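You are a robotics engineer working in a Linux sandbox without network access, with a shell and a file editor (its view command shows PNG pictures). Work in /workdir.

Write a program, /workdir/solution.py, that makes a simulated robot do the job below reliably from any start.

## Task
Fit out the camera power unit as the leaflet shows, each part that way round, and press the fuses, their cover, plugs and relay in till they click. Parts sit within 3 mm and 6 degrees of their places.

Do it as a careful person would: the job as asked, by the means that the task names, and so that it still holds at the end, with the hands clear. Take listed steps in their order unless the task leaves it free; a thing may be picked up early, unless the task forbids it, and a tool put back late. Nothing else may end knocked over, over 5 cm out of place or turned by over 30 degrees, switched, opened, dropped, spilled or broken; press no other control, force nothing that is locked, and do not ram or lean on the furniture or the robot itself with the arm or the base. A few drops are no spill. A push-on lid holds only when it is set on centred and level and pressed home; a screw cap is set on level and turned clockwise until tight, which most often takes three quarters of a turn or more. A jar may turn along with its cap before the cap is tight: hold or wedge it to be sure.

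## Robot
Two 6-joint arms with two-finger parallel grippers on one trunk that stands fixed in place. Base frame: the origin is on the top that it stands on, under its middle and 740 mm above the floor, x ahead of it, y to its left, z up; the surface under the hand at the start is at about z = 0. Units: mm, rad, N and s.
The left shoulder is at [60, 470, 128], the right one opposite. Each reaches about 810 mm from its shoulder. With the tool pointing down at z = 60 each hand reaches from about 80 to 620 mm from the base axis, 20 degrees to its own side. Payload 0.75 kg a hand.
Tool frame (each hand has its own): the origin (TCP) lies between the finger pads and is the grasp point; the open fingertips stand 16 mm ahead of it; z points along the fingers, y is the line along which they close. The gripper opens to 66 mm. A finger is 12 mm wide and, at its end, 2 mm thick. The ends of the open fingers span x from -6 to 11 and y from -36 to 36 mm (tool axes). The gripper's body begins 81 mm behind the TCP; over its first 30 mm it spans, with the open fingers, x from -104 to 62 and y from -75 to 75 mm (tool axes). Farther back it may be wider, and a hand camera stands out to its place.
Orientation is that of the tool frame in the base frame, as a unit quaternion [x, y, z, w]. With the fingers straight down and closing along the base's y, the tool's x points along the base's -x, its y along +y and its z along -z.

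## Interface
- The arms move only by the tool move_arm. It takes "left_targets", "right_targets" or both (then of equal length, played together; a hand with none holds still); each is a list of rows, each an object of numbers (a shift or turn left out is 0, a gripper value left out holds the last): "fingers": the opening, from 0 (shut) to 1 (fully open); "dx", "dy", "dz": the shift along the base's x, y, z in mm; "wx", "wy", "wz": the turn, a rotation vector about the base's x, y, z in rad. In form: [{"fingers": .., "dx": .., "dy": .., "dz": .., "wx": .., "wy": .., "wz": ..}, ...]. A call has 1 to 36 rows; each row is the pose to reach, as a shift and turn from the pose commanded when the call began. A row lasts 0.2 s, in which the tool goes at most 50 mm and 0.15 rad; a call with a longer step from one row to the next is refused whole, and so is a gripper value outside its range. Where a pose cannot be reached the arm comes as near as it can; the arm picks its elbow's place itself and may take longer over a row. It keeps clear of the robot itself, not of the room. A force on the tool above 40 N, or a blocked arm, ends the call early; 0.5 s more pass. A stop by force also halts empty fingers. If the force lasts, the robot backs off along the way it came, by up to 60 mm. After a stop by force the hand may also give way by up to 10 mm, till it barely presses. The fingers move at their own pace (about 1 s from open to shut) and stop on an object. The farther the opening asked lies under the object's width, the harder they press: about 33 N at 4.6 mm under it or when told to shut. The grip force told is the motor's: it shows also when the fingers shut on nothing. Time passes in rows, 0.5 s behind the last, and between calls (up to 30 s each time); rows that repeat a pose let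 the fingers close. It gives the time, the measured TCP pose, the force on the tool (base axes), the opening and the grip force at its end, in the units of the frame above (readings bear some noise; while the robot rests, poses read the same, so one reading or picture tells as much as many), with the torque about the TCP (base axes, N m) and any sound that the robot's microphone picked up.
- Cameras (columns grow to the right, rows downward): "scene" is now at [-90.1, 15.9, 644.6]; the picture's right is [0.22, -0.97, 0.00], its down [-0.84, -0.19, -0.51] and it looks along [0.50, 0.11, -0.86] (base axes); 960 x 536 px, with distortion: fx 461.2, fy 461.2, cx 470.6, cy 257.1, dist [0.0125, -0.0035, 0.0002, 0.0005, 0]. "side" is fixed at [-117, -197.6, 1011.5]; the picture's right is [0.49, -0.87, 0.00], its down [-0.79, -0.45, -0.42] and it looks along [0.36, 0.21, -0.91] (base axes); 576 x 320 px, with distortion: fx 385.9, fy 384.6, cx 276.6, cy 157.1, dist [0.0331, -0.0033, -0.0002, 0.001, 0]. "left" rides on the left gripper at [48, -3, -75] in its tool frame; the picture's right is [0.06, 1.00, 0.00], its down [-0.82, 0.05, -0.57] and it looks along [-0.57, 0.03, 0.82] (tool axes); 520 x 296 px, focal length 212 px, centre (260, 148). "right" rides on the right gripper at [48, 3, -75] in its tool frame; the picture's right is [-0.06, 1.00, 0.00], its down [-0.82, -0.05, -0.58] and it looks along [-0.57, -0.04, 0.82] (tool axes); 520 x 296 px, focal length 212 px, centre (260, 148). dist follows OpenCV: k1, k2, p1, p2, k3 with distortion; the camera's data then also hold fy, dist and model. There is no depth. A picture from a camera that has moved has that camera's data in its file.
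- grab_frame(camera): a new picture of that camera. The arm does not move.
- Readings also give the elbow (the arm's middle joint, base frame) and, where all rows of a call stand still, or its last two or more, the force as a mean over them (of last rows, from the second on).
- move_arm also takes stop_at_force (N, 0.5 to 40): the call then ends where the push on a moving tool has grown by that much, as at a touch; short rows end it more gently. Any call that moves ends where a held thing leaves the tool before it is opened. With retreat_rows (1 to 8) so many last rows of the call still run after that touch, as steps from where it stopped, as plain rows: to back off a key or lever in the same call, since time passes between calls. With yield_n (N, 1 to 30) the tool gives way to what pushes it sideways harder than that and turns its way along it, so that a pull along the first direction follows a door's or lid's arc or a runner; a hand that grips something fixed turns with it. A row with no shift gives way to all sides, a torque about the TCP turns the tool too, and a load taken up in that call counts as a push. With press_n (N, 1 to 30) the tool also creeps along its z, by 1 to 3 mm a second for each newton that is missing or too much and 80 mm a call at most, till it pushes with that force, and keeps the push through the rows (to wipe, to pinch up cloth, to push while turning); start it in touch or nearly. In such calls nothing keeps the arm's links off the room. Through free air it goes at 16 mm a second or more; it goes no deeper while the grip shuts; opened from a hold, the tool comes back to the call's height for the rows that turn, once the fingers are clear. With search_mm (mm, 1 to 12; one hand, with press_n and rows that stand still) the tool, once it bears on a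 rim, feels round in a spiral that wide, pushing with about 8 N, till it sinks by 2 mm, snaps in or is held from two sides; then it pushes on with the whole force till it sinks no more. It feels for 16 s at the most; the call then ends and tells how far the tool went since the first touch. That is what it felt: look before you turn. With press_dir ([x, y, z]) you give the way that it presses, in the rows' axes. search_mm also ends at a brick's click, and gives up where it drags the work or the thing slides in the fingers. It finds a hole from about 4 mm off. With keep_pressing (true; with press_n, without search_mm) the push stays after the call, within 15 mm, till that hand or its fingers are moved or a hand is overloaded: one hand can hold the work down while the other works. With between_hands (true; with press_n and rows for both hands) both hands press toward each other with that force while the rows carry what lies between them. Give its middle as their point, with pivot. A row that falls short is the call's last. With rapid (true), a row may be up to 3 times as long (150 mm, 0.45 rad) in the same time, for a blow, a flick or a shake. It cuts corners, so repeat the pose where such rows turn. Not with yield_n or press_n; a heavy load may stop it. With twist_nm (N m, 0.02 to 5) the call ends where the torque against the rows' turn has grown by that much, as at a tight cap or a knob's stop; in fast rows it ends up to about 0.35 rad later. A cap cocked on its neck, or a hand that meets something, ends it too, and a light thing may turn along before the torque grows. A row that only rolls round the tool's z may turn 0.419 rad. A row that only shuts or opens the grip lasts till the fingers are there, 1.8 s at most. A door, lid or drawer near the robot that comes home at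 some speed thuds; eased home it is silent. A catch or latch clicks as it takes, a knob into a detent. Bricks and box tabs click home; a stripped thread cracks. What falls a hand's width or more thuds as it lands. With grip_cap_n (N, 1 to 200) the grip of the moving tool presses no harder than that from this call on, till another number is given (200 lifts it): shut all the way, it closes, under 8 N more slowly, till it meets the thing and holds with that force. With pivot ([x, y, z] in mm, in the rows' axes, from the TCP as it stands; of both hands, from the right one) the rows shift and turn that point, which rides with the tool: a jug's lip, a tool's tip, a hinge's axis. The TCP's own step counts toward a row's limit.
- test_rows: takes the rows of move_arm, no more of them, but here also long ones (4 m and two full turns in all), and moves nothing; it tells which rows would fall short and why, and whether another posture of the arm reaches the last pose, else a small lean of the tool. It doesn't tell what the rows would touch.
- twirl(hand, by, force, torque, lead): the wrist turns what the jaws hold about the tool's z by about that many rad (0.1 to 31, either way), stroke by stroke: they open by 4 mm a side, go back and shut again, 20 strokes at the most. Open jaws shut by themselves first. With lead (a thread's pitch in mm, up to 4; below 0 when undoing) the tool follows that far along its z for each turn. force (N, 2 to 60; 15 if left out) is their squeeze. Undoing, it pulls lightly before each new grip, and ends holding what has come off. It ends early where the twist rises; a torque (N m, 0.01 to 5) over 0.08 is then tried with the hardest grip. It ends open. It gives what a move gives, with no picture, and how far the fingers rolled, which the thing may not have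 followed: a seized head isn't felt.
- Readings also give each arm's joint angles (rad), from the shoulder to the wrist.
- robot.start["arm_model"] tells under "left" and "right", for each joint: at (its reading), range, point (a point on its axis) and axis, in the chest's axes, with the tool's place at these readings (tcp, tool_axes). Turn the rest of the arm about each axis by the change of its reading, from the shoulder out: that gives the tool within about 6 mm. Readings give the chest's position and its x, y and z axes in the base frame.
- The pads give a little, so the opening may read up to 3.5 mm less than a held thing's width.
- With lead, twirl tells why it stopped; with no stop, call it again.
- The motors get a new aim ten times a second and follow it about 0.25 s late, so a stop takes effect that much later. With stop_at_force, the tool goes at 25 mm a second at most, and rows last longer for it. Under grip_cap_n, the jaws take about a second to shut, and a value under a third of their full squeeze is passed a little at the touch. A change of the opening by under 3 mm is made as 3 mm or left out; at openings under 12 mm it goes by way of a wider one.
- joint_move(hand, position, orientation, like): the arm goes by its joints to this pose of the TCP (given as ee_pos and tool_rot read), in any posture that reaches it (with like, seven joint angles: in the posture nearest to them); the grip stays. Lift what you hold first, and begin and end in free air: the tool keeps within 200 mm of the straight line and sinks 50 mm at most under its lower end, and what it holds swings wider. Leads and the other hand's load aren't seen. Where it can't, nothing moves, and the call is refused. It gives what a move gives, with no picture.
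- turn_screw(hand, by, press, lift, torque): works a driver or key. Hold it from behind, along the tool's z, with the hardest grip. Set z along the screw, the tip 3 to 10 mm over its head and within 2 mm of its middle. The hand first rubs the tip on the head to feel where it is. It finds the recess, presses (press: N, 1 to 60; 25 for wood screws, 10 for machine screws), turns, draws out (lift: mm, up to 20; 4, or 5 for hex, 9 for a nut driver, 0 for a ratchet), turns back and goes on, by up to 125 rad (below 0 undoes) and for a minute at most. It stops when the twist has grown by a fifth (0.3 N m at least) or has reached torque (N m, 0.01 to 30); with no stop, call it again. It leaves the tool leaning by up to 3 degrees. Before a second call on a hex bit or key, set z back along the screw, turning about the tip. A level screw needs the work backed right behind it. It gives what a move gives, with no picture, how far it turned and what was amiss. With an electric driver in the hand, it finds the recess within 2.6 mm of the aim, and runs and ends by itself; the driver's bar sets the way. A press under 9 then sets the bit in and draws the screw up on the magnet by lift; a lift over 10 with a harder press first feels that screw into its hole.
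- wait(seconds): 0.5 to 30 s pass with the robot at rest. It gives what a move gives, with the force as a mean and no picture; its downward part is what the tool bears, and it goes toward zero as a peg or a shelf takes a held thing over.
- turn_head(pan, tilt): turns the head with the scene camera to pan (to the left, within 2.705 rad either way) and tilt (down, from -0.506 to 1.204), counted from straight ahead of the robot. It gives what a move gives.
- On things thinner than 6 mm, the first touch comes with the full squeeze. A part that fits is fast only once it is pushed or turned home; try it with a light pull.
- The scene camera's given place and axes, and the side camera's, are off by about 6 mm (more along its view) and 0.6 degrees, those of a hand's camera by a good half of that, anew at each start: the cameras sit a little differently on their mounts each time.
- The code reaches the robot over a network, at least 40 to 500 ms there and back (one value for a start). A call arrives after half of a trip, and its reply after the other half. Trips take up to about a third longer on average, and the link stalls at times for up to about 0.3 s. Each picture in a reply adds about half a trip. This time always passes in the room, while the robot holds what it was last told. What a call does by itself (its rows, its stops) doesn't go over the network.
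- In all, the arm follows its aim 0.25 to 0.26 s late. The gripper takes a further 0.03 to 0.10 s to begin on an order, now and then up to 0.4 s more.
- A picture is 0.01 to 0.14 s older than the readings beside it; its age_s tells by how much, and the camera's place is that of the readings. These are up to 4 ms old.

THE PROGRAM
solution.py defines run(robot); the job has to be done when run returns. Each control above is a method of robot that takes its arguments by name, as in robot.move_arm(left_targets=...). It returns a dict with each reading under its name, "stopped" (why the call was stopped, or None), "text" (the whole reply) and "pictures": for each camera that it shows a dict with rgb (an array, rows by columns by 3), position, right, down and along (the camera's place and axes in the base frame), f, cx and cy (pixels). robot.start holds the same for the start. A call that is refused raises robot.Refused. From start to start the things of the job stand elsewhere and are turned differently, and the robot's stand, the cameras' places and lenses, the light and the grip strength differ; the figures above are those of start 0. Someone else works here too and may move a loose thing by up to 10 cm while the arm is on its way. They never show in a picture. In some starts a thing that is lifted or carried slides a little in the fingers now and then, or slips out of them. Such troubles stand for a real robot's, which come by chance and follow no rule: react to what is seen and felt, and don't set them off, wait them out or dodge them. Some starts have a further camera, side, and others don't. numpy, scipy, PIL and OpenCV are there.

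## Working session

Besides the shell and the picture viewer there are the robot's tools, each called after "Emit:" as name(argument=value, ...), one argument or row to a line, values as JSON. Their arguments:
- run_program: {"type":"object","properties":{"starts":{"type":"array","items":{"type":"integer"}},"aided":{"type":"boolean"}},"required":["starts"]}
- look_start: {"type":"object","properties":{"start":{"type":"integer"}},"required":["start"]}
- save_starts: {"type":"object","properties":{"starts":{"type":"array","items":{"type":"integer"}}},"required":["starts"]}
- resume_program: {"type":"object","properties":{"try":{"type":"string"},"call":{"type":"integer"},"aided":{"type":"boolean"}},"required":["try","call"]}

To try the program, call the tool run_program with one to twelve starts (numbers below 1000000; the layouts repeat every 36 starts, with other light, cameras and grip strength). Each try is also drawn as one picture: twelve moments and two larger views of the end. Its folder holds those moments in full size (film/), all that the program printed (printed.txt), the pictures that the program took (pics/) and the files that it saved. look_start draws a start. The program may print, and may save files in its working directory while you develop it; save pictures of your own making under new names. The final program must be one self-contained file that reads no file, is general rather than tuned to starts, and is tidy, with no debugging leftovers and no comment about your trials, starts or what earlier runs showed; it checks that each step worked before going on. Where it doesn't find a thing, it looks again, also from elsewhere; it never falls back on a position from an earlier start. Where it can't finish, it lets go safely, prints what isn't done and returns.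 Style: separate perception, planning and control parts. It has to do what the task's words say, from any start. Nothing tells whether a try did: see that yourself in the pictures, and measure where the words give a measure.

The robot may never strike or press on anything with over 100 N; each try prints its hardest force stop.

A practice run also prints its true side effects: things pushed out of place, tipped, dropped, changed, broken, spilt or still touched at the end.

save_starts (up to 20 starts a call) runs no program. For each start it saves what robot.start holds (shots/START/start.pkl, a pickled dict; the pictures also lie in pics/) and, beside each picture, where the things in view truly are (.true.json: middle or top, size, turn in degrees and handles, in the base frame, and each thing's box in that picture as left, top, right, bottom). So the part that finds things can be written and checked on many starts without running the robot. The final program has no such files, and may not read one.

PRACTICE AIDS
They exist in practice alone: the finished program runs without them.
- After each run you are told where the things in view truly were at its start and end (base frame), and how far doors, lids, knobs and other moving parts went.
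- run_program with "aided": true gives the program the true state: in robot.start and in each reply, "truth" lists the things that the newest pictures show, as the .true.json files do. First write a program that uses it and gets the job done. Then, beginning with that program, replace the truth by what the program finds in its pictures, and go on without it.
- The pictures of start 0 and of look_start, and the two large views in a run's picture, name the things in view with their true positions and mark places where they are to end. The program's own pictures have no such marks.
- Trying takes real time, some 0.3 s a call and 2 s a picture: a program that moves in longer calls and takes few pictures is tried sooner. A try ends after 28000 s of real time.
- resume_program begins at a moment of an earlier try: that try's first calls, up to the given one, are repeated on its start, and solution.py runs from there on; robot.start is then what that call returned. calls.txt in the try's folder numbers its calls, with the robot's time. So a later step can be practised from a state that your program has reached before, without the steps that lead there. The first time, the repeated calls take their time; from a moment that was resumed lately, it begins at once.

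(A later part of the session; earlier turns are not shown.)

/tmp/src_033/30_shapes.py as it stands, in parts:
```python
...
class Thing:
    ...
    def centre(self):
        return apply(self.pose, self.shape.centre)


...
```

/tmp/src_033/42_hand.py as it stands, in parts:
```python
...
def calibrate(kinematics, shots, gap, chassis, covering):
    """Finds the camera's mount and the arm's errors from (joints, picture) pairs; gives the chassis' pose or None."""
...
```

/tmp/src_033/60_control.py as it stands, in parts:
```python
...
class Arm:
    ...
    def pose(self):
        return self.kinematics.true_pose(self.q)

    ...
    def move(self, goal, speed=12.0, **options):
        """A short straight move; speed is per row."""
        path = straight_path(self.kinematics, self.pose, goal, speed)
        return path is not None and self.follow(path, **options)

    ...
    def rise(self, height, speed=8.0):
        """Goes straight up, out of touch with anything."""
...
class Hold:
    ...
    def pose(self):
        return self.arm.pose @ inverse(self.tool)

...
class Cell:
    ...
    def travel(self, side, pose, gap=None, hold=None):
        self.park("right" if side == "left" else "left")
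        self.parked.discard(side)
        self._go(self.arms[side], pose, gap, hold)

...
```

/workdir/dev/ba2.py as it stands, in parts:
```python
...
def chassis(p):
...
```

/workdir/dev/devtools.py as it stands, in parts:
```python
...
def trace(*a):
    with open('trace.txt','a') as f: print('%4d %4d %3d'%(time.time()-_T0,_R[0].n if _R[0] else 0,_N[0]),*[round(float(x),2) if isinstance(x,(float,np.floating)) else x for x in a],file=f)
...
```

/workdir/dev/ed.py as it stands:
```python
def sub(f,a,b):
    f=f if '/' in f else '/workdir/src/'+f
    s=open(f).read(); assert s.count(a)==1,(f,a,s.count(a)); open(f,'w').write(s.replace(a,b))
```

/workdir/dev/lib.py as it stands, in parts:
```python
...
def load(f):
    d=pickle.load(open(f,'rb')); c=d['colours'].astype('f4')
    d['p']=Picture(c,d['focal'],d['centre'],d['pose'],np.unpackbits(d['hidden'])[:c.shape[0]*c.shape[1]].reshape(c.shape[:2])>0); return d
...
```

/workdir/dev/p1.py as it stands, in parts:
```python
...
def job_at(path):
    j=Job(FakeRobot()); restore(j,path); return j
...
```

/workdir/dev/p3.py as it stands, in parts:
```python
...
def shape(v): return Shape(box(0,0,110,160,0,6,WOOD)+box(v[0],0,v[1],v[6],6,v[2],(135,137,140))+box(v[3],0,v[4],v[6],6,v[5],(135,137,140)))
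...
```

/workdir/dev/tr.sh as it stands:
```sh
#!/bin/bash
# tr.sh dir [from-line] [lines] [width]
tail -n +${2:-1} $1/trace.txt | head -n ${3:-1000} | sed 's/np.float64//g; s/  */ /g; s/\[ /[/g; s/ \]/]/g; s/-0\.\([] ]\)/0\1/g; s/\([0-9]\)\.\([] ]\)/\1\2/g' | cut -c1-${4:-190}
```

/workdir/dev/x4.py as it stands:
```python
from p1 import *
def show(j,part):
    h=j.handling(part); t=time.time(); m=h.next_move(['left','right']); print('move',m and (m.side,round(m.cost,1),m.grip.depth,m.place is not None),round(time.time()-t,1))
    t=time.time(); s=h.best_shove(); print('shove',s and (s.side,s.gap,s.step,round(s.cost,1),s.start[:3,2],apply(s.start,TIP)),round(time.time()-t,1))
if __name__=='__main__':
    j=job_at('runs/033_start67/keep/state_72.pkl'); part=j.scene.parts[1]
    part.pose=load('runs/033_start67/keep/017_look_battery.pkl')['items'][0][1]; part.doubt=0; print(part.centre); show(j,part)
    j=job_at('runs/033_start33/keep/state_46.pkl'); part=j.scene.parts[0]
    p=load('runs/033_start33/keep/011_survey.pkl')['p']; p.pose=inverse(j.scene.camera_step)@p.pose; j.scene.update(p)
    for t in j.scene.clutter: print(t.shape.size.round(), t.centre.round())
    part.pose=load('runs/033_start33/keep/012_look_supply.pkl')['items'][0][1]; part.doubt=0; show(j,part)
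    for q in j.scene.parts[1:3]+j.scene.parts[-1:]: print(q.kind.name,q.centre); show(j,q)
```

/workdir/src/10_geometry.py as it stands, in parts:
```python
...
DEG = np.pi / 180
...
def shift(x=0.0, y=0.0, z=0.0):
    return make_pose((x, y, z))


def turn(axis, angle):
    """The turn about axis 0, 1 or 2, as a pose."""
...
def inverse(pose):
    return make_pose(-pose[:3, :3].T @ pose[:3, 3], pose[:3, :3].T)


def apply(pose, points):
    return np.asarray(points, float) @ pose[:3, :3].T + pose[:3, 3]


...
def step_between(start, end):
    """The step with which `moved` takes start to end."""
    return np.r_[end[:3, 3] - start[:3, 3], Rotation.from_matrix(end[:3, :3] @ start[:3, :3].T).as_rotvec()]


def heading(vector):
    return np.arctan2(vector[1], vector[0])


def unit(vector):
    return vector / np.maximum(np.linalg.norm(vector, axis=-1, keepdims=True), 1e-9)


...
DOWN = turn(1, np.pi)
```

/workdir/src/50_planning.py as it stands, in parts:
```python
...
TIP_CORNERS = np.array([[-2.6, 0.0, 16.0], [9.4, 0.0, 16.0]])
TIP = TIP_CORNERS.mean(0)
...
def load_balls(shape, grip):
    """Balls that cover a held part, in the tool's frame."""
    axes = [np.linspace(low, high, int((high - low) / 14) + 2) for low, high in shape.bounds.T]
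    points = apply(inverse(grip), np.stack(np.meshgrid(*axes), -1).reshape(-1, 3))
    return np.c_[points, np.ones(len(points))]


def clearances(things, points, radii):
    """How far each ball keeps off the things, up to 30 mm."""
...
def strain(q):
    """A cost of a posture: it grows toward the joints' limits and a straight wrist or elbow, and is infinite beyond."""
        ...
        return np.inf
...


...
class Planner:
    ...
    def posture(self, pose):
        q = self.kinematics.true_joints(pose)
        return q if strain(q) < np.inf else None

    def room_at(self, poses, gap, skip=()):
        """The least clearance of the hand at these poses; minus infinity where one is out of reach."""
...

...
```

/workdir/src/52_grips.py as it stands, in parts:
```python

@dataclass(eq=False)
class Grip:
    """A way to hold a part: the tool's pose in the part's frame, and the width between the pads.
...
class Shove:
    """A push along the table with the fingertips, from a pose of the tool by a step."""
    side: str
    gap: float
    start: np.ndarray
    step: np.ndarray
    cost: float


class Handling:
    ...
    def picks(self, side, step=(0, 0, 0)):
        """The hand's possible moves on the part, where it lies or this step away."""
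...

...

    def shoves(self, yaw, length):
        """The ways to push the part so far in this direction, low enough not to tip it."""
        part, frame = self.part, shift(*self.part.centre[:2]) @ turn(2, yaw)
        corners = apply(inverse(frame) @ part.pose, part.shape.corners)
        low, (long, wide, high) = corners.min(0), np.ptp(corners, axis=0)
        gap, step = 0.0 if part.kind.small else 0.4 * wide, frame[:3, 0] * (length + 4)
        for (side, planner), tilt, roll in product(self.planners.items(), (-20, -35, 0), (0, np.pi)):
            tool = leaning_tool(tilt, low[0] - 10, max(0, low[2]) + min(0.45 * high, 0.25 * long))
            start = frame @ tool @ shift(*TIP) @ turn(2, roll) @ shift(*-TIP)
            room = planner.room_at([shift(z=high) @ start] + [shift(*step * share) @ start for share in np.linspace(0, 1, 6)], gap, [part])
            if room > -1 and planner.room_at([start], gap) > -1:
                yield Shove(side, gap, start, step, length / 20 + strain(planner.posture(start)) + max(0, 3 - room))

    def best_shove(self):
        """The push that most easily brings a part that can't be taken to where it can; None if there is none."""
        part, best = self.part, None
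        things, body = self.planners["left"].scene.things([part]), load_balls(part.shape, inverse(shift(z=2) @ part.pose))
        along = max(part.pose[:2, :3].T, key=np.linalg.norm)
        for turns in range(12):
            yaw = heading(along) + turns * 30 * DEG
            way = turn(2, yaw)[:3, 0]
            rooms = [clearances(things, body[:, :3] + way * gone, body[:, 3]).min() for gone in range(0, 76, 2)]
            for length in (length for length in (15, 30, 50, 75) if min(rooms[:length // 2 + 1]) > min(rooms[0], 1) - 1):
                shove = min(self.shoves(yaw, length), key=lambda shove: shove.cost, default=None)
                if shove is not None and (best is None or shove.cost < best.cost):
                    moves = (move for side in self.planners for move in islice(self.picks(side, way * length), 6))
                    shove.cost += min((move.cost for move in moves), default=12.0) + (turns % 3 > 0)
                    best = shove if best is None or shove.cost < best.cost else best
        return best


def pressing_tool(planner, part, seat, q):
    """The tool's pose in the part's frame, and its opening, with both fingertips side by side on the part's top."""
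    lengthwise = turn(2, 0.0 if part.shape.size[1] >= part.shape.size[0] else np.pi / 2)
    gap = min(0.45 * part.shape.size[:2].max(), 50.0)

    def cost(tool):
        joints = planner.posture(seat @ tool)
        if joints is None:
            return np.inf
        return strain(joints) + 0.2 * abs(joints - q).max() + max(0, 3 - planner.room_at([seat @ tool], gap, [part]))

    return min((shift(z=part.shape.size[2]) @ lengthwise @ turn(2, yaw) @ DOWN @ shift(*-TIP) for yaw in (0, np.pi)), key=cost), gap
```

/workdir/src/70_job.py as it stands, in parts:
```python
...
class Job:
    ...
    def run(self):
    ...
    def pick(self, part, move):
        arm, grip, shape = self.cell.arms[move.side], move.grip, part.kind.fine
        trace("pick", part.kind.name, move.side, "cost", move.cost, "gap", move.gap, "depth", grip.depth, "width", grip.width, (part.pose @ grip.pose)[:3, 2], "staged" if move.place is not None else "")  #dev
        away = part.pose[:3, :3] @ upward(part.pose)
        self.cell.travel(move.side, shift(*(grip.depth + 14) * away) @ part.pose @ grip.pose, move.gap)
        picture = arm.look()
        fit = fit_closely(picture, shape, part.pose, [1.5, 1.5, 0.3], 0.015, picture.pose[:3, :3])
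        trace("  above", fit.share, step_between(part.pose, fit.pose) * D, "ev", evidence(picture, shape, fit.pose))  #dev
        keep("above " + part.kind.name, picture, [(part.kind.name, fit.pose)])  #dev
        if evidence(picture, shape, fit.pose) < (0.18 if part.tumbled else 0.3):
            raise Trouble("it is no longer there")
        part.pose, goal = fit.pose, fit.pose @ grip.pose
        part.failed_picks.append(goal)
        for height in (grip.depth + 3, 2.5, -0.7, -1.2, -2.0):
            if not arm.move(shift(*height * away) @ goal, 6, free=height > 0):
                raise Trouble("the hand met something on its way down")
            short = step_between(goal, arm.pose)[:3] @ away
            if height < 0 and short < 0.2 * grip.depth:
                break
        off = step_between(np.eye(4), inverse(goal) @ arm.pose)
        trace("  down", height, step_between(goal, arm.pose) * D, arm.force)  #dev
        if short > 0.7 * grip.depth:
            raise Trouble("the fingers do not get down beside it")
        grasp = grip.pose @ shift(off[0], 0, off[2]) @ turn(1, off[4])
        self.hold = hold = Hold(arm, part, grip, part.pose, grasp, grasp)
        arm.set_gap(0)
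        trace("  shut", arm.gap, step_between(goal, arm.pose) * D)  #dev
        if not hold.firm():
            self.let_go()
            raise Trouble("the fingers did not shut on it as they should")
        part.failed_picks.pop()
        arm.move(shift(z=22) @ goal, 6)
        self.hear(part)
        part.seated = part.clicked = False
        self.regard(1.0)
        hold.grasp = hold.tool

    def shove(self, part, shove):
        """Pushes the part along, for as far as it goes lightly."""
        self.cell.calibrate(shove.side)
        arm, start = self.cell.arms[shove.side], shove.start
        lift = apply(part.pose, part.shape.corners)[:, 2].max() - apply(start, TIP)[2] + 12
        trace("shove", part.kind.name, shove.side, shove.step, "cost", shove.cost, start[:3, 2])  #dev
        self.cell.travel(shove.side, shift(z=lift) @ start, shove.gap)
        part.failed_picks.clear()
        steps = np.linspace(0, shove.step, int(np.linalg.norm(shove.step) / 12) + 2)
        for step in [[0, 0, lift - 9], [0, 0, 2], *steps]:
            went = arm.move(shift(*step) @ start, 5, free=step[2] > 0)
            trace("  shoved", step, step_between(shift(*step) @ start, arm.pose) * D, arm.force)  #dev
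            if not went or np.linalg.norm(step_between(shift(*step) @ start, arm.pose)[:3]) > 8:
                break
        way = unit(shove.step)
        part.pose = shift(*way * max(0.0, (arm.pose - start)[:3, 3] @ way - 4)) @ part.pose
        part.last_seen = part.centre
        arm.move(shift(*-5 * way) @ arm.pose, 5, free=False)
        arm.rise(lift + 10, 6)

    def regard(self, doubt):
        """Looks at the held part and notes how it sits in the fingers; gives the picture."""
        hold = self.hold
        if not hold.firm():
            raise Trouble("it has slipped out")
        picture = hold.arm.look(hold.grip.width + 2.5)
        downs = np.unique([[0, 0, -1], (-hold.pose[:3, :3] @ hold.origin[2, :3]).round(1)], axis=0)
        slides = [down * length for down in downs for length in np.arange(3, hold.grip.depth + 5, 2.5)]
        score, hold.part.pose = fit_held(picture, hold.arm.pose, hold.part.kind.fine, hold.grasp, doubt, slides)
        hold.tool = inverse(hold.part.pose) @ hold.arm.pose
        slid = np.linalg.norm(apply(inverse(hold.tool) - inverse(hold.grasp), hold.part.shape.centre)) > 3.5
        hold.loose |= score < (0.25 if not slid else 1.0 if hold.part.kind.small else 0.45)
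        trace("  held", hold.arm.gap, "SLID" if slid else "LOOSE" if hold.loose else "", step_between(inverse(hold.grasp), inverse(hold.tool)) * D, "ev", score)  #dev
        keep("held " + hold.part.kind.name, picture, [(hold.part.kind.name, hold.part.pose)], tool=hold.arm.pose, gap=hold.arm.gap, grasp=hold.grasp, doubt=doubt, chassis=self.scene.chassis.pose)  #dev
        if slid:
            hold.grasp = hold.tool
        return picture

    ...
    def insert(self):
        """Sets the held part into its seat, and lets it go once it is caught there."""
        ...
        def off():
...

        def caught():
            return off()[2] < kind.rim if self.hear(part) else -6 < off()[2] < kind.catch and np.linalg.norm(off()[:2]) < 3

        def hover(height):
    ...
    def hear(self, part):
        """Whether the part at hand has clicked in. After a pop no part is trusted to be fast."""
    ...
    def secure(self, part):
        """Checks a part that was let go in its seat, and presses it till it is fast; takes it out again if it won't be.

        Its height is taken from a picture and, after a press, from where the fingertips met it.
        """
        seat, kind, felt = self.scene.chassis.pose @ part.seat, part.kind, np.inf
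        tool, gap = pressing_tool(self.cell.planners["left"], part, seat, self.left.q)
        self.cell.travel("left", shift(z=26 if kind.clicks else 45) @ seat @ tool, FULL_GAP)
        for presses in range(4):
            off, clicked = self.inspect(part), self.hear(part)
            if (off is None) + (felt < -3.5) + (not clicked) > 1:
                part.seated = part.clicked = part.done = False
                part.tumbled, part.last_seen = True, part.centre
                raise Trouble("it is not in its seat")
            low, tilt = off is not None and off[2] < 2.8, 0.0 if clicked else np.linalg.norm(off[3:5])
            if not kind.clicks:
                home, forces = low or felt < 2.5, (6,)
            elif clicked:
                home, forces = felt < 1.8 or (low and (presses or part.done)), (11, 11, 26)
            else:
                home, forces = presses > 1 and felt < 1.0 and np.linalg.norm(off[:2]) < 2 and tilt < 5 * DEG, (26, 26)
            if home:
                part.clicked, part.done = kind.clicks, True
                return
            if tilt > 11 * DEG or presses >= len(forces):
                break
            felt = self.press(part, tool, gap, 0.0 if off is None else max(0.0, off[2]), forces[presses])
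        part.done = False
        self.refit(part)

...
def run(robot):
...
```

View /workdir/view/a.png

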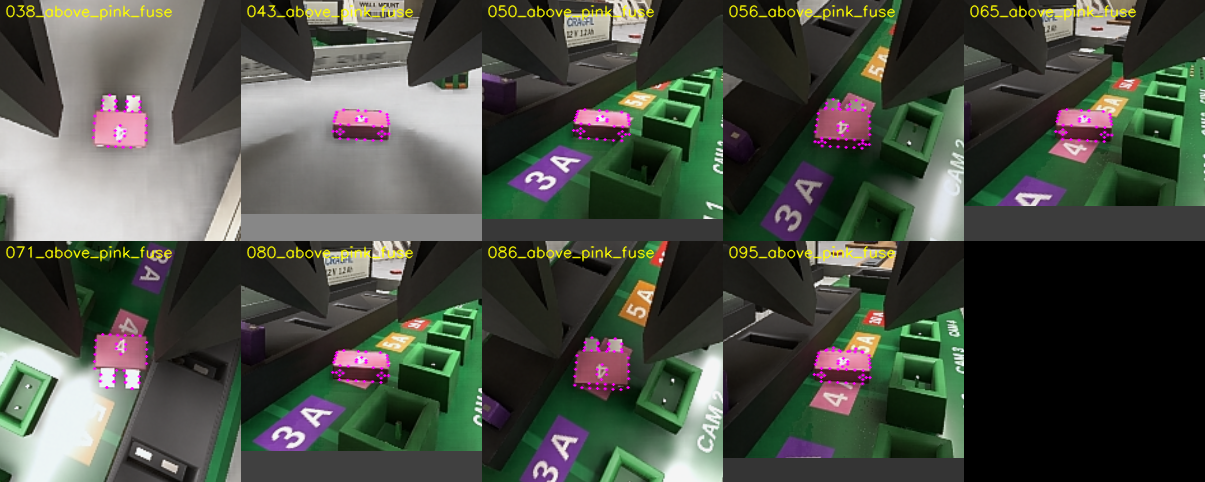

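```bash
cd /workdir; dev/tr.sh runs/034_start33 1 4000 170 | awk '($2>=596 && $2<=622)' | grep -v 'spotted\|  chassis'; echo; dev/tr.sh runs/034_start78 1 4000 170 | awk '($2>=700 && $2<=735)' | grep -v 'spotted\| chassis '; grep -n "40 N\|limit" runs/034_start67/printed.txt | head; dev/tr.sh runs/034_start67 1 4000 170 | grep -B4 -A4 "limit" | head -30
```

```text
 881 596 138 lowered 3.0 [0.7 0.3 7.2 -0.2 -0.4 0.2] [-4 2.5 18.1]
 899 597 138 TEXT the left tool went since the first touch: [6.7, -0.1, -6.7] | stopped in row 2 (left hand): it sank and bears again, or is held from two sides
 899 597 138 felt in [191.3 223 41.1] [-0.5 0.2 -0.1]
 900 598 138 settled [191.3 223 41.1] [1.7 -2.3 -6.5]
 901 599 138 push 6 [6.5 0.9 0.8 -0.2 -1 -0.4] [13.6 2.8 2.8] [0 0]
 903 600 138 push 11 [4.3 1 -0.2 0.1 -0.8 -0.2] [14.1 -0.5 6.4] [-3 -0.5]
 903 601 138 held 14.4 [-0.1 0 0 0.1 1.8 -0.1] ev 0.52
 903 601 139 chassis 0.79 117 [-0.2 -0.1 -0.2 -0.3 0.2 0]
 903 601 139 off seat [4.1 0.6 -0.3 0.3 -1.7 -0.1] [14.1 -0.5 6.4] TRUE [0 1 1.9] y90 t3
 906 603 139 held 14.4 [-0.1 0 0 0.1 1.9 -0.1] ev 0.39
 906 603 140 chassis 0.79 119 [0.2 -0.1 0.2 0.3 -0.1 0]
 906 603 140 off seat [3.9 1.2 22.2 -0.7 -1.7 -0.2] [1.4 -0.1 -10.8] TRUE [0 1 23.9] y90 t4
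 907 605 140 held 14.4 [-0.2 0 -0.1 0 0.1 0] ev 0.44
 907 605 141 chassis 0.8 130 [-0.1 0 -0.1 -0.1 0 0]
 907 605 141 off seat [1.2 1.8 12.8 0.6 1.6 -0.1] [-1.9 9.3 1.8] TRUE [-4 2 13.9] y90 t4
 910 608 141 lined up 1 [-0.1 0.5 8.5 -0.2 0.2 0.2]
 913 610 141 lowered 3.0 [0.6 -1.3 6.5 -0.3 -0.6 -0.2] [-3.9 3 17.4]
 928 611 141 TEXT the left tool went since the first touch: [4.0, 4.7, -2.6]
 928 611 141 felt in [188.2 226.2 44] [-8 3 14.5]
 930 612 141 settled [188.4 226 44] [1.1 -1 -5.9]
 931 613 141 push 6 [2.6 2 4.2 0.4 -0.5 -0.5] [5 8.6 8.6] [0 0]
 932 614 141 push 11 [2.6 2 4.2 0.3 -0.5 -0.3] [7.8 6.1 13.9] [-1.3 -1]
 933 615 141 push 16 [2.5 1.9 4.2 0.4 -0.6 0] [11.4 8.8 17.9] [-2.6 -2]
 934 616 141 held 14.4 [0.6 0 0.3 0 1.7 0.1] ev 0.51
 934 616 142 chassis 0.84 132 [0.1 0.1 -0.3 -0.3 0.2 -0.1]
 934 616 142 off seat [2.8 0.9 3.8 0.7 -2.5 -0.1] [11.4 8.8 17.9] TRUE [-3 1 7.9] y90 t10
 939 621 142 chassis 0.85 142 [0.4 0.2 0.3 0.3 -0.4 -0.1]
 939 621 142 inspect plug [0.8 -0.5 9.5 -0.8 -1.4 -0.1] ev [12 23 22 25] TRUE [20 0 -3.1] y88 t180
 939 621 143 TROUBLE it is not in its seat

1168 700 158 push 11 [-0.4 0.2 -0.3 -0.1 0 -0.3] [-0.8 8.6 14.3] [0.2 -0.1]
1170 701 158 push 16 [-0.4 0.2 -0.4 -0.1 0 -0.2] [-1.8 6.5 19.4] [0.4 -0.2]
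1170 702 158 held 14.5 [-0.1 0.2 -0.1 0 0 0] ev 0.55
1171 702 159 off seat [0 0.6 -0.4 -0.2 -0.6 -0.2] [-1.8 6.5 19.4] TRUE [0 0 0.9] y90 t1
1177 707 159 inspect plug [-1.3 0.3 0.6 -0.2 1.8 -0.3] ev [50 41 40 40] TRUE [0 0 0.9] y89 t0
1182 713 160 push 6 [0 -1 1.6 -0.2 0 0.2] [1.1 -4.1 10.2] [0 0]
1183 714 160 TEXT heard: snap
1183 714 160 push 11 [-0.3 -0.7 0.2 -0.3 0 0.1] [5.1 -11.6 17.6] [0 0.5]
1186 717 160 inspect plug [-0.8 0.1 0.9 0 1.9 -0.6] ev [56 57 35 29] TRUE [0 0 -0.1] y89 t0
1186 717 161 CHECKPOINT 717 fit relay
1202 725 162 located relay score 1.37 lead 0.2 tint 0.92 0.62 67 [96.8 41.7 13.2] [-1 0 0] was [96.9 42.2 14]
1202 725 164 pick relay left cost 0.39 gap 42.1 depth 18.0 width 28.1 [-0.5 0.6 -0.7] 
1202 725 164 TROUBLE the arm has no free way
1211 730 165 CHECKPOINT 730 fit relay
 237 93 19 chassis 0.81 87 [-0.5 0.2 -0.8 0 0.3 0.1]
 237 93 19 off seat [-0.4 1.5 14.4 3.3 0.1 0] [2.5 -6.2 2.2] TRUE [-0.1 3 14.9] y-90 t3
 241 96 19 lined up 1 [-0.1 -0.2 7.6 0.2 0.2 -0.1]
 244 100 19 lowered 0.5 [0.1 -1.9 4.6 -0.8 -0.3 -0.2] [2.6 -7.1 0.5]
 257 101 19 TEXT the left tool went since the first touch: [1.1, 0.5, -1.9] | stopped in row 2 (left hand): the force on the tool passed its limit at 40 N (the readings a
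 257 101 19 felt in [323.1 90.2 52] [10.4 -21 6.6]
 258 102 19 settled [323.1 90.3 52.2] [-3.3 4 -10]
 258 103 19 held 42.5 [1.5 0.2 1.3 0.5 1.9 -0.5] ev 0.45
 258 103 20 chassis 0.74 67 [-0.1 0.1 0.2 0 0.1 0]
```

```bash
cd /workdir; cat dev/tr.sh; cat > dev/caught.py <<'E'
import re,glob,subprocess,sys
import numpy as np
rows=[]
for d in sorted(glob.glob('runs/0[23]*_start*')):
    if int(d[5:8])<27: continue
    L=subprocess.run(['dev/tr.sh',d,'1','9000','220'],capture_output=True,text=True).stdout.splitlines()
    name=None;felt=None;held='';low=False;snap=False
    for i,l in enumerate(L):
        m=re.search(r'CHECKPOINT \d+ insert (.*)',l)
        if m: name=m[1]; felt=None; low=False; snap=False
        if 'lowered' in l: low=True; felt=None
        m=re.search(r'first touch: \[(.*?)\]',l)
        if m: felt=m[1]
        if 'snap' in l: snap=True
        if ' held ' in l: held=l.split('held')[1]
        m=re.search(r'off seat \[(.*?)\].*TRUE \[(.*?)\] y(\S+) t(\d+)',l)
        if m and low:
            low=False; o=np.array(m[1].split(),float); t=np.array(m[2].split(),float)
            lat=np.hypot(*o[:2])
            if not snap and (lat>2.2 or np.hypot(*t[:2])>2.2 or abs(o[2]-t[2])>2.5): print(d[5:],l.split()[1],name,'est',o[:3],'true',t,'t',m[4],'felt',felt,'|',held[-34:])
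E
python3 dev/caught.py
```

```text
#!/bin/bash
# tr.sh dir [from-line] [lines] [width]
tail -n +${2:-1} $1/trace.txt | head -n ${3:-1000} | sed 's/np.float64//g; s/  */ /g; s/\[ /[/g; s/ \]/]/g; s/-0\.\([] ]\)/0\1/g; s/\([0-9]\)\.\([] ]\)/\1\2/g' | cut -c1-${4:-190}
028_start1 349 red fuse est [-1.7  1.1 -0.8] true [-2.   2.   2.9] t 1 felt None | ID [1.2 -0.1 4.9 0 8.4 0.1] ev 0.6
028_start14 379 red fuse est [-0.1  1.8  0. ] true [0.  1.  2.9] t 10 felt None | 17.7 [0.4 -0.1 0.2 0 0.2 0] ev 0.3
028_start2 253 pink fuse est [-0.3  4.   1.2] true [0.  2.  3.9] t 14 felt None | 7.8 [0.1 0.1 -0.2 0 0.4 0] ev 0.51
028_start2 267 pink fuse est [0.1 8.5 0.4] true [0.  2.  7.9] t 46 felt None | 7.8 [-2.2 0 -2.2 0 -0.3 0] ev 0.44
028_start2 370 orange fuse est [-0.2  3.2 -4.5] true [0.  1.  2.9] t 10 felt None | 8 [3.2 -0.1 4 0 12.7 -0.1] ev 0.62
028_start2 387 orange fuse est [-0.3  2.3  4. ] true [0.  2.  3.9] t 13 felt None | 8 [0.1 0.1 0 0.1 0.4 -0.2] ev 0.35
028_start2 401 orange fuse est [-1.4  2.8 -1.3] true [-1.  -3.   6.9] t 54 felt None | .5 -0.1 -0.3 0.1 0.6 -0.1] ev 0.23
028_start2 491 orange fuse est [-0.5  2.5  2.8] true [-1.   2.   3.9] t 9 felt None | 8 [0.3 0 0.1 0.1 0.4 -0.1] ev 0.52
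028_start2 507 orange fuse est [ 1.4  7.3 -8.5] true [1.  3.  6.9] t 49 felt None | .5 -0.5 6.1 -0.1 1.1 -0.1] ev 0.37
028_start2 551 orange fuse est [0.  3.2 1.1] true [0.  2.  3.9] t 13 felt None |  17.8 [0.1 0 0 0 0.1 0] ev 0.41
028_start2 567 orange fuse est [ 0.4  6.2 -2.4] true [0.  2.  7.9] t 42 felt None | 2.6 -0.2 2.1 -0.2 0.7 0.2] ev 0.27
028_start2 583 orange fuse est [ 0.7  1.1 -3.6] true [ 0.  -4.   7.9] t 45 felt None | [-2.2 -0.2 2.7 -0.1 4.6 0] ev 0.45
028_start2 633 orange fuse est [-0.4  2.8  2.5] true [0.  1.  1.9] t 7 felt None | D [3.7 0.3 -1.6 0.1 6.4 0] ev 0.58
028_start3 239 pink fuse est [-0.6  2.2  0. ] true [0.  2.  2.9] t 11 felt None |  18.1 [0.2 0 0 0 -0.1 0] ev 0.35
028_start3 314 orange fuse est [-0.5  2.6  0.3] true [0.  2.  2.9] t 11 felt None | [0.2 0.1 0.1 0.1 0.2 -0.2] ev 0.34
028_start7 316 orange fuse est [-0.2  3.4 -3.9] true [0.  1.  1.9] t 8 felt None | ID [3.7 -0.1 4.6 0 14.6 0] ev 0.54
029_start10 681 plug est [18.2  0.8  6.6] true [ 0.   0.  -0.1] t 0 felt 12.9, 6.3, -15.9 | 3 [1 0.1 1.4 0.1 0.6 -0.1] ev 0.57
029_start10 698 plug est [16.2  0.  -3.4] true [-0.2  0.3 -0.1] t 1 felt 7.0, -5.1, -11.9 | 6 [0.6 0 0.5 0.1 0.6 -0.1] ev 0.36
029_start10 761 plug est [-2.6 -4.4 22. ] true [ 0.4 -0.3 -0.1] t 0 felt -8.1, 3.3, -0.7 | 0.3 0.1 0.1 0.1 -0.4 -0.1] ev 0.51
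029_start10 770 plug est [ -5.2 -10.4  20.2] true [ 0.4 -0.3 -0.1] t 0 felt -10.7, -1.4, -0.4 | 0.3 0.1 0.1 0.1 -0.4 -0.1] ev 0.47
029_start10 779 plug est [-5.4  1.1 20.3] true [ 0.4 -0.3 -0.1] t 0 felt -8.0, 5.9, -0.1 |  [0.3 0.2 0.1 0 -0.3 -0.1] ev 0.51
029_start10 789 plug est [-10.8  -0.6  -9.6] true [ 0.4 -0.3 -0.1] t 0 felt -17.4, 0.5, -26.1 | 4.3 [0.5 0.1 0.1 0 -0.3 0] ev 0.33
029_start10 837 plug est [10.9  0.7 15. ] true [-0.6 -0.3 -0.1] t 0 felt 6.3, 7.2, -8.5 |  [0.1 0 0.1 0.1 -0.4 -0.1] ev 0.54
029_start10 847 plug est [15.2  1.  -3.1] true [-0.6  0.7 -0.1] t 1 felt 7.5, 0.3, -16.9 | 14.6 [0.5 0.1 0.2 0.1 0 0] ev 0.57
029_start10 893 plug est [ 6.4 -2.  22.1] true [ 0.8  0.3 -0.1] t 0 felt 0.0, 5.6, -1.2 | 3 [1.9 0.1 1.9 0.1 0 -0.1] ev 0.47
029_start10 935 plug est [ 0.8  3.8 22.5] true [ 0.8  0.3 -0.1] t 0 felt -3.4, 9.7, -0.1 | .3 [0 0.1 0 0.1 -0.6 -0.1] ev 0.55
029_start10 944 plug est [-6.5 -5.8 20.5] true [ 0.8  0.3 -0.1] t 0 felt -10.5, -0.3, -0.7 | 3 [0.5 0.1 0.1 0.2 -0.5 0] ev 0.47
029_start10 954 plug est [-9.7 -6.  -7.6] true [ 0.8  0.3 -0.1] t 0 felt -20.8, -2.6, -26.1 | .6 [2.5 0.1 1.4 0.1 0.2 0] ev 0.51
029_start10 973 plug est [-4.7  0.7  3.6] true [ 0.8  0.3 -0.1] t 0 felt -1.9, 2.2, -2.0 | [5.7 0.3 3.7 -0.1 0.8 0.2] ev 0.54
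029_start10 1015 plug est [14.6 -2.8  6.6] true [-0.2  0.3 -0.1] t 0 felt 9.8, 4.3, -14.4 |  [-2.4 0.1 0.9 0 -4.4 0.1] ev 0.49
029_start10 1032 plug est [16.5  0.2 -1.6] true [ 0.1  0.5 -0.1] t 1 felt 3.6, -2.5, -8.6 | -0.3 0.1 -0.2 0 -0.8 -0.1] ev 0.56
029_start10 1046 plug est [-13.    2.5  -8.8] true [-0.2 -0.7 -0.1] t 0 felt -8.4, -0.6, -6.3 | LOOSE [-1.4 0 -1 0 -0.8 0] ev 0.11
029_start5 624 red fuse est [-0.2  0.1  9.7] true [0.  3.  9.9] t 14 felt None | 7.9 [0.2 0.1 0.2 0 1 -0.1] ev 0.54
029_start5 634 red fuse est [-0.4  0.2  9.7] true [-1.   3.   9.9] t 13 felt None | 9 [0.1 0.2 0.2 0 0.7 -0.1] ev 0.59
029_start5 643 red fuse est [-0.5  0.2  9.7] true [-1.   3.   9.9] t 13 felt None | 7.9 [0.2 0.1 0.2 0 1 -0.1] ev 0.57
029_start5 654 red fuse est [-0.6  0.   9.6] true [-1.   3.   9.9] t 13 felt None | 17.9 [0.3 0.1 0.3 0 1.3 0] ev 0.54
029_start5 740 red fuse est [ 0.   0.6 12.9] true [-1.   3.   9.9] t 7 felt None | 17.9 [-0.1 0 0.1 0 -0.1 0] ev 0.43
029_start6 534 fuse cover est [-0.4 -0.5  4.9] true [0.  4.  5.5] t 6 felt 0.0, -0.1, -5.1 | [-0.6 -0.2 -0.2 0 -2 -0.4] ev 0.57
029_start6 587 fuse cover est [-0.4 -1.9 -3.7] true [-1.   1.   0.5] t 1 felt None | 0.2 -0.2 -0.3 -0.1 -0.9 0] ev 0.39
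029_start6 601 fuse cover est [-0.5 -1.1 -3.1] true [-1.   1.   1.5] t 2 felt None | 1 -0.2 -0.3 -0.1 -0.1 0.3] ev 0.34
029_start6 616 fuse cover est [-0.3 -1.5 -3.7] true [-1.   1.   0.5] t 0 felt None | 1 [0 -0.2 -0.5 -0.1 0 0.2] ev 0.34
029_start6 632 fuse cover est [-0.4 -1.5 -4.4] true [-1.   1.   0.5] t 1 felt None | 0 -0.3 -0.1 -0.1 -0.3 0.2] ev 0.36
029_start8 409 red fuse est [-0.5  0.9 -0.9] true [0.  1.  1.9] t 6 felt None | 7 [0.4 0.2 0.3 -0.1 0.7 0] ev 0.38
030_start18 124 battery est [-0.3 -2.7 -1.1] true [-0.1  1.  -0.1] t 0 felt -0.8, -0.7, -7.9 | 1.1 -0.2 0.4 0.1 1.7 -0.2] ev 0.67
030_start23 263 pink fuse est [0.  2.3 2.8] true [0.  1.  3.9] t 7 felt None |  17.8 [0.1 0 0.2 0 0.2 0] ev 0.46
030_start25 84 battery est [0.2 2.  2. ] true [0.9 0.  4.9] t 4 felt None |  [0.4 0.1 0.8 0.2 1.5 0.2] ev 0.52
032_start27 139 battery est [0.6 2.6 1.7] true [0.9 0.  3.9] t 5 felt 0.3, 1.4, -2.8 | 0.1 -0.2 0.5 -0.1 1.2 0.2] ev 0.44
032_start27 452 red fuse est [-0.6  1.1 -0.9] true [0.  1.  1.9] t 7 felt None | 9 [0.4 0.2 0.3 -0.1 0.4 0] ev 0.49
032_start28 441 red fuse est [-0.5  2.2  1.1] true [0.  2.  3.9] t 12 felt None | 7.9 [0.5 0.1 0.4 0 0 -0.2] ev 0.29
032_start30 197 battery est [-1.3 -2.5  1.4] true [-1.1  1.   2.9] t 1 felt None |  [1.2 0.1 0.3 0.1 2.2 0.1] ev 0.61
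032_start30 761 fuse cover est [ 2.  -4.4 -0.3] true [ 2.  -4.  18.5] t 174 felt None | D [-0.2 0 18.5 0 -0.7 0.6] ev 0.42
032_start32 398 red fuse est [-0.3  0.7  1.1] true [0.  1.  3.9] t 6 felt None | .7 [0.2 -0.1 0.4 0 1 -0.1] ev 0.42
033_start30 144 battery est [-0.4 -2.4  0.4] true [-0.1  1.   1.9] t 1 felt None | 9 [0.9 0 0.3 0.1 1.4 -0.2] ev 0.65
033_start39 809 relay est [-9.1 -0.3  1.9] true [-3.   0.   2.9] t 21 felt -9.1, 1.1, -8.4 | .2 -0.1 -0.5 0.3 0.1 -0.1] ev 0.55
033_start39 824 relay est [-6.6  0.1 -0.5] true [1.  0.  3.9] t 31 felt -12.0, 3.1, -5.7 | 5 -0.2 -0.3 0.3 -1.4 -0.1] ev 0.52
033_start39 837 relay est [-6.5  0.2 -3.4] true [3.  0.  3.9] t 45 felt None | -1.3 0.2 -1.2 0 -1.9 -0.2] ev 0.29
033_start56 689 plug est [3.4 0.3 1.5] true [0.  1.  0.9] t 3 felt 4.2, 0.8, -7.0 |  [-0.2 0.2 0.1 -0.1 0.2 0] ev 0.44
033_start56 703 plug est [5.2 0.2 1.4] true [1.  0.  0.9] t 5 felt 4.1, 0.6, -7.1 | .5 [0.8 0.1 0.7 0.1 0.6 0] ev 0.41
033_start56 717 plug est [8.9 0.4 2.4] true [2.  1.  3.9] t 15 felt 7.5, 0.0, -5.7 | .5 [1.6 0.1 1 0.1 1.1 0.1] ev 0.56
033_start56 730 plug est [ 3.5 -0.9  6.7] true [-4.  -1.   7.9] t 15 felt None | 14.5 [1.7 0.1 1 0.1 1.1 0] ev 0.41
033_start62 89 battery est [-2.3 -1.6  0.6] true [-1.1  0.   1.9] t 1 felt -2.9, 0.7, 0.3 | [1.1 -0.1 -0.1 0 2.2 -0.3] ev 0.61
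034_start33 601 plug est [ 4.1  0.6 -0.3] true [0.  1.  1.9] t 3 felt 6.7, -0.1, -6.7 | .4 [-0.1 0 0 0.1 1.8 -0.1] ev 0.52
034_start33 616 plug est [2.8 0.9 3.8] true [-3.   1.   7.9] t 10 felt 4.0, 4.7, -2.6 | 14.4 [0.6 0 0.3 0 1.7 0.1] ev 0.51
034_start78 84 battery est [-1.8 -1.6 -1.1] true [-1.1  1.   0.9] t 1 felt -1.8, 0.3, -1.1 |  [1.8 -0.3 0.4 0.1 3 -0.3] ev 0.55
```

```bash
cd /workdir; cat > /tmp/e2.py <<'E'
import sys,re; sys.path.insert(0,'dev')
from ed import sub
s=open('src/52_grips.py').read()
a=s.index('    def shoves(self'); b=s.index('def pressing_tool(')
s=s[:a]+'''    def shoves(self, yaw, length):
        """The ways to push the part so far in this direction, low enough not to tip it, and best with a finger's broad side."""
        part, frame = self.part, shift(*self.part.centre[:2]) @ turn(2, yaw)
        corners = apply(inverse(frame) @ part.pose, part.shape.corners)
        (back, _, bottom), (long, _, high) = corners.min(0), np.ptp(corners, axis=0)
        level, step = max(0, bottom) + min(0.45 * high, 0.25 * long), frame[:3, 0] * (length + SHOVE_START)
        for (side, planner), tilt, roll in product(self.planners.items(), (-25, -40, 0), range(4)):
            tool = turn(1, tilt * DEG) @ DOWN @ turn(2, roll * np.pi / 2) @ shift(*-TIP)
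            tips = apply(tool, TIP_CORNERS)
            start = frame @ shift(back - SHOVE_START - 2 - tips[:, 0].max(), 0, level - tips[:, 2].min()) @ tool
            way = [shift(*step * share) @ start for share in np.linspace(0, 1, length // 10 + 2)]
            room = planner.room_at([shift(z=high) @ start, start], 0.0)
            room = min(room, planner.room_at(way, 0.0, [part])) if room > -1 else room
            if room > -1:
                yield Shove(side, start, step, strain(planner.posture(start)) + max(0, 2 - room) + 1.5 * (roll % 2 == 0))

    def best_shove(self):
        """The push that most easily brings a part that can't be taken to where it can; None if there is none."""
        part, options, best = self.part, [], None
        things, body = self.planners["left"].scene.things([part]), load_balls(part.shape, inverse(shift(z=2) @ part.pose))
        own = heading(max(part.pose[:2, :3].T, key=np.linalg.norm))
        yaws = [(own + turns * 30 * DEG, turns % 3 > 0) for turns in range(12)]
        for yaw, askew in yaws + [(heading(self.chassis[:3, 0]) + turns * np.pi / 2, True) for turns in range(4)]:
            way = turn(2, yaw)[:3, 0]
            rooms = [clearances(things, body[:, :3] + way * gone, body[:, 3]).min() for gone in range(0, 131, 2)]
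            for length in (15, 30, 50, 75, 100, 130):
                if min(rooms[:length // 2 + 1]) > min(rooms[0], 1) - 1:
                    moves = (move for side in self.planners for move in islice(self.picks(side, way * length), 6))
                    onward = min((move.cost for move in moves), default=12.0)
                    options.append((onward + length / 40 + askew, yaw, length))
                    if onward < 2:
                        break
        for cost, yaw, length in sorted(options):
            for shove in self.shoves(yaw, length) if best is None or cost < best.cost else ():
                shove.cost += cost
                best = shove if best is None or shove.cost < best.cost else best
        return best


'''+s[b:]
open('src/52_grips.py','w').write(s)
sub('52_grips.py','''    """A push along the table with the fingertips, from a pose of the tool by a step."""
    side: str
    gap: float
''','''    """A push along the table with the shut fingers, from a pose of the tool by a step."""
    side: str
''')
sub('52_grips.py','''@dataclass
class Shove:''','''SHOVE_START = 4.0


@dataclass
class Shove:''')
s=open('src/70_job.py').read()
a=s.index('    def shove(self'); b=s.index('    def regard(self')
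s=s[:a]+'''    def shove(self, part, shove):
        """Pushes the part along, for as far as it goes lightly."""
        self.cell.calibrate(shove.side)
        arm, start, way = self.cell.arms[shove.side], shove.start, unit(shove.step)
        lift = apply(part.pose, part.shape.corners)[:, 2].max() - apply(start, TIP)[2] + 12
        trace("shove", part.kind.name, shove.side, shove.step, "cost", shove.cost, start[:3, 2])  #dev
        self.cell.travel(shove.side, shift(z=lift) @ start, 0.0)
        part.failed_picks.clear()
        drags = []
        for step in [(0, 0, lift - 9), (0, 0, 2), *np.linspace(0, shove.step, int(np.linalg.norm(shove.step) / 12) + 2)]:
            went = arm.move(shift(*step) @ start, 5, free=step[2] > 0)
            drags += [-arm.force @ way] * bool(step @ way > 0)
            trace("  shoved", step, step_between(shift(*step) @ start, arm.pose) * D, arm.force)  #dev
            if not went or np.linalg.norm((shift(*step) @ start - arm.pose)[:3, 3]) > 6 or (drags and drags[-1] > drags[0] + 6):
                break
        part.pose = shift(*way * max(0.0, (arm.pose - start)[:3, 3] @ way - SHOVE_START)) @ part.pose
        part.last_seen, part.tumbled = part.centre, True
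        arm.move(shift(*-SHOVE_START * way) @ arm.pose, 5, free=False)
        arm.rise(lift + 10, 6)

'''+s[b:]
open('src/70_job.py','w').write(s)
sub('70_job.py','''        self.cell.travel(move.side, shift(*(grip.depth + 14) * away) @ part.pose @ grip.pose, move.gap)
''','''        part.failed_picks.append(part.pose @ grip.pose)
        self.cell.travel(move.side, shift(*(grip.depth + 14) * away) @ part.pose @ grip.pose, move.gap)
''')
sub('70_job.py','''        part.failed_picks.append(goal)
''','')
sub('70_job.py','part.failed_picks.pop()','part.failed_picks.clear()')
sub('70_job.py','''            if height < 0 and short < 0.2 * grip.depth:
                break
''','''            if (height < 0 and short < 0.2 * grip.depth) or short > max(height + 3.5, 0.7 * grip.depth):
                break
''')
sub('70_job.py','''            return off()[2] < kind.rim if self.hear(part) else -6 < off()[2] < kind.catch and np.linalg.norm(off()[:2]) < 3
''','''            over = np.linalg.norm(off()[:2]) < (3 if kind.thin else 6)
            return off()[2] < kind.rim if self.hear(part) else -6 < off()[2] < kind.catch and over
''')
sub('70_job.py','''            if (off is None) + (felt < -3.5) + (not clicked) > 1:
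''','''            if sum((off is not None, clicked, -3.5 < felt < 1.0)) <= (felt < -3.5):
''')
sub('70_job.py','''            low, tilt = off is not None and off[2] < 2.8, 0.0 if clicked else np.linalg.norm(off[3:5])
''','''            low, off = off is not None and off[2] < 2.8, np.zeros(6) if off is None else off
            tilt = 0.0 if clicked else np.linalg.norm(off[3:5])
''')
sub('70_job.py','0.0 if off is None else max(0.0, off[2]), forces[presses])','max(0.0, off[2]), forces[presses])')
E
python3 /tmp/e2.py; sed -i 's/s.side,s.gap,/s.side,/' dev/x4.py; cat > dev/x5.py <<'E'
from x4 import *
j=job_at('runs/034_start83/keep/state_222.pkl'); part=j.scene.parts[3]
for f in ('050','065','086'):
    part.pose=load(glob.glob('runs/034_start83/keep/%s_*'%f)[0])['items'][0][1]; part.doubt=0; print(part.centre); show(j,part)
E
OMP_NUM_THREADS=1 python3 dev/x5.py; OMP_NUM_THREADS=1 python3 dev/x4.py | grep -v '^\['
```

```text
[271.39 161.12  12.3 ]
move ('left', np.float64(8.1), np.float64(4.7), False) 0.4
shove ('left', array([-0.36, 79.  ,  0.  ]), np.float64(5.5), array([-0.  ,  0.64, -0.77]), array([271.5 , 137.85,  15.89])) 4.2
[273.45 148.46  12.05]
move ('left', np.float64(10.3), np.float64(4.7), False) 0.5
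shove ('left', array([-0.36, 79.  ,  0.  ]), np.float64(7.5), array([-0.,  0., -1.]), array([273.53, 130.19,  11.79])) 6.3
[272.63 157.03  12.52]
move ('left', np.float64(7.8), np.float64(4.7), True) 0.4
shove ('left', array([-0.36, 79.  ,  0.  ]), np.float64(5.3), array([-0.,  0., -1.]), array([272.72, 138.28,  12.23])) 6.4
move None 0.2
shove ('left', array([-38.51, -37.86,   0.  ]), np.float64(2.4), array([-0.3 , -0.3 , -0.91]), array([200.6 , 393.53,  24.18])) 1.9
  chassis from the head 0.9487179487179487 296 [-0.01 -0.01 -0.   -0.   -0.   -0.01]
  spotted batt 87 (226 403) fuse 82 (406 452) supp 63 (319 605) plug 96 (356 -57) plug 93 (187 -209) plug 93 (443 74) purp 92 (135 352) plug 90 (404 162) red  89 (421 -66) oran 71 (92 -66) rela 59 (-11 -89) pink 54 (134 -40)
move ('left', np.float64(0.0), 18.0, False) 0.1
shove ('left', array([-6.38, 17.9 ,  0.  ]), np.float64(1.0), array([-0.14,  0.4 , -0.91]), array([336.32, 553.91,  16.2 ])) 0.8
battery [226.15 403.83  26.1 ]
move ('left', np.float64(0.0), 22.0, False) 0.1
shove ('left', array([-2.64, 18.82,  0.  ]), np.float64(0.4), array([-0.09,  0.64, -0.77]), array([229.99, 376.53,  10.79])) 0.7
purple fuse [135.5  352.14   2.55]
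move ('left', np.float64(1.6), np.float64(4.7), True) 0.4
shove ('left', array([-3.3 , 18.71,  0.  ]), np.float64(2.3), array([-0.07,  0.42, -0.91]), array([138.2 , 336.83,   2.29])) 1.9
relay [-11.68 -89.19  14.05]
move ('right', np.float64(2.5), 18.0, True) 0.4
shove ('right', array([-31.95,  11.63,   0.  ]), np.float64(2.4), array([-0.6 ,  0.22, -0.77]), array([ 10.92, -97.41,   9.03])) 3.5
```

```bash
cd /workdir; cat > /tmp/e3.py <<'E'
import sys,re; sys.path.insert(0,'dev')
from ed import sub
sub('52_grips.py','''            rooms = [clearances(things, body[:, :3] + way * gone, body[:, 3]).min() for gone in range(0, 131, 2)]
''','''            rooms = np.array([clearances(things, body[:, :3] + way * gone, body[:, 3]) for gone in range(0, 131, 2)])
''')
sub('52_grips.py','if min(rooms[:length // 2 + 1]) > min(rooms[0], 1) - 1:','if np.all(rooms[:length // 2 + 1] > np.minimum(rooms[0], 0.5) - 1.5):')
E
python3 /tmp/e3.py;  OMP_NUM_THREADS=1 python3 dev/x5.py; cat dev/e22.py; cat dev/e32.py
```

```text
[271.39 161.12  12.3 ]
move ('left', np.float64(8.1), np.float64(4.7), False) 0.4
shove ('left', array([   0.47, -104.  ,    0.  ]), np.float64(8.5), array([ 0., -0., -1.]), array([271.31, 179.79,  12.03])) 1.8
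[273.45 148.46  12.05]
move ('left', np.float64(10.3), np.float64(4.7), False) 0.5
shove ('left', array([-0.24, 54.  ,  0.  ]), np.float64(9.2), array([-0.,  0., -1.]), array([273.53, 130.19,  11.79])) 2.2
[272.63 157.03  12.52]
move ('left', np.float64(7.8), np.float64(4.7), True) 0.4
shove ('left', array([   0.47, -104.  ,    0.  ]), np.float64(7.4), array([ 0., -0., -1.]), array([272.55, 175.77,  12.23])) 2.1
import os
_S=os.getcwd().split('_start')[-1]
STATE='/workdir/runs/024_start%s/keep/state_%d.pkl'%(_S,{'3':128,'2':165,'7':173}[_S])
def run(robot):
    robot=Counted(robot); job=resumed(Job(robot)); part=job.hold.part
    job.cell.travel=lambda *a,**k: None
    def out():
        job.left.rise(14,4); part.clicked=False; job.left.sounds.clear(); job.left.move(shift(*np.random.uniform(-3,3,2),10)@job.left.pose,4)
    job.let_go=out
    for k in range(5): job.insert()
import os
_S=int(os.getcwd().split('_start')[-1])
def run(robot):
    robot=Counted(robot); job=resumed(Job(robot)); rng=np.random.default_rng(_S+1000); sc=job.scene
    real=job.insert; todo={p for p in sc.parts if rng.random()<(0.8 if not p.kind.small else 0.45)}
    def drop():
        hold=job.hold; part=hold.part; arm=job.left; pl=job.cell.planners['left']; C=sc.chassis.pose
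        if part not in todo: return real()
        todo.discard(part)
        way=best_seat(pl,part,C,hold.tool,hold.grip.width)[0] or 0
        goal=shift(z=part.kind.rim+14)@seats_of(part,C)[way]@hold.tool
        balls=np.vstack([hand_balls(arm.gap),load_balls(part.shape,hold.tool)])
        path=pl.route(arm.q,goal,balls,12,24,[part]) or []
        cs=[apply(arm.kinematics.true_pose(q)@inverse(hold.tool),part.shape.centre) for q in path]
        ok=[i for i,c in enumerate(cs) if np.all(abs(apply(inverse(C),c)[:2])<(105,130))]
        if not ok: return real()
        i=rng.choice(ok); arm.follow(path[:i+1]); job.cell.ways_back.clear()
        arm.set_gap(min(66,hold.grip.width+14)); trace('DROP',part.kind.name,apply(inverse(C),cs[i]))
        raise Trouble('test drop')
    job.insert=drop
    try:
        for part in sc.parts:
            if not job.attempt(job.fit,part): trace('FAILED',part.kind.name); job.get_clear()
    finally:
        job.finish(); judge(robot)
```

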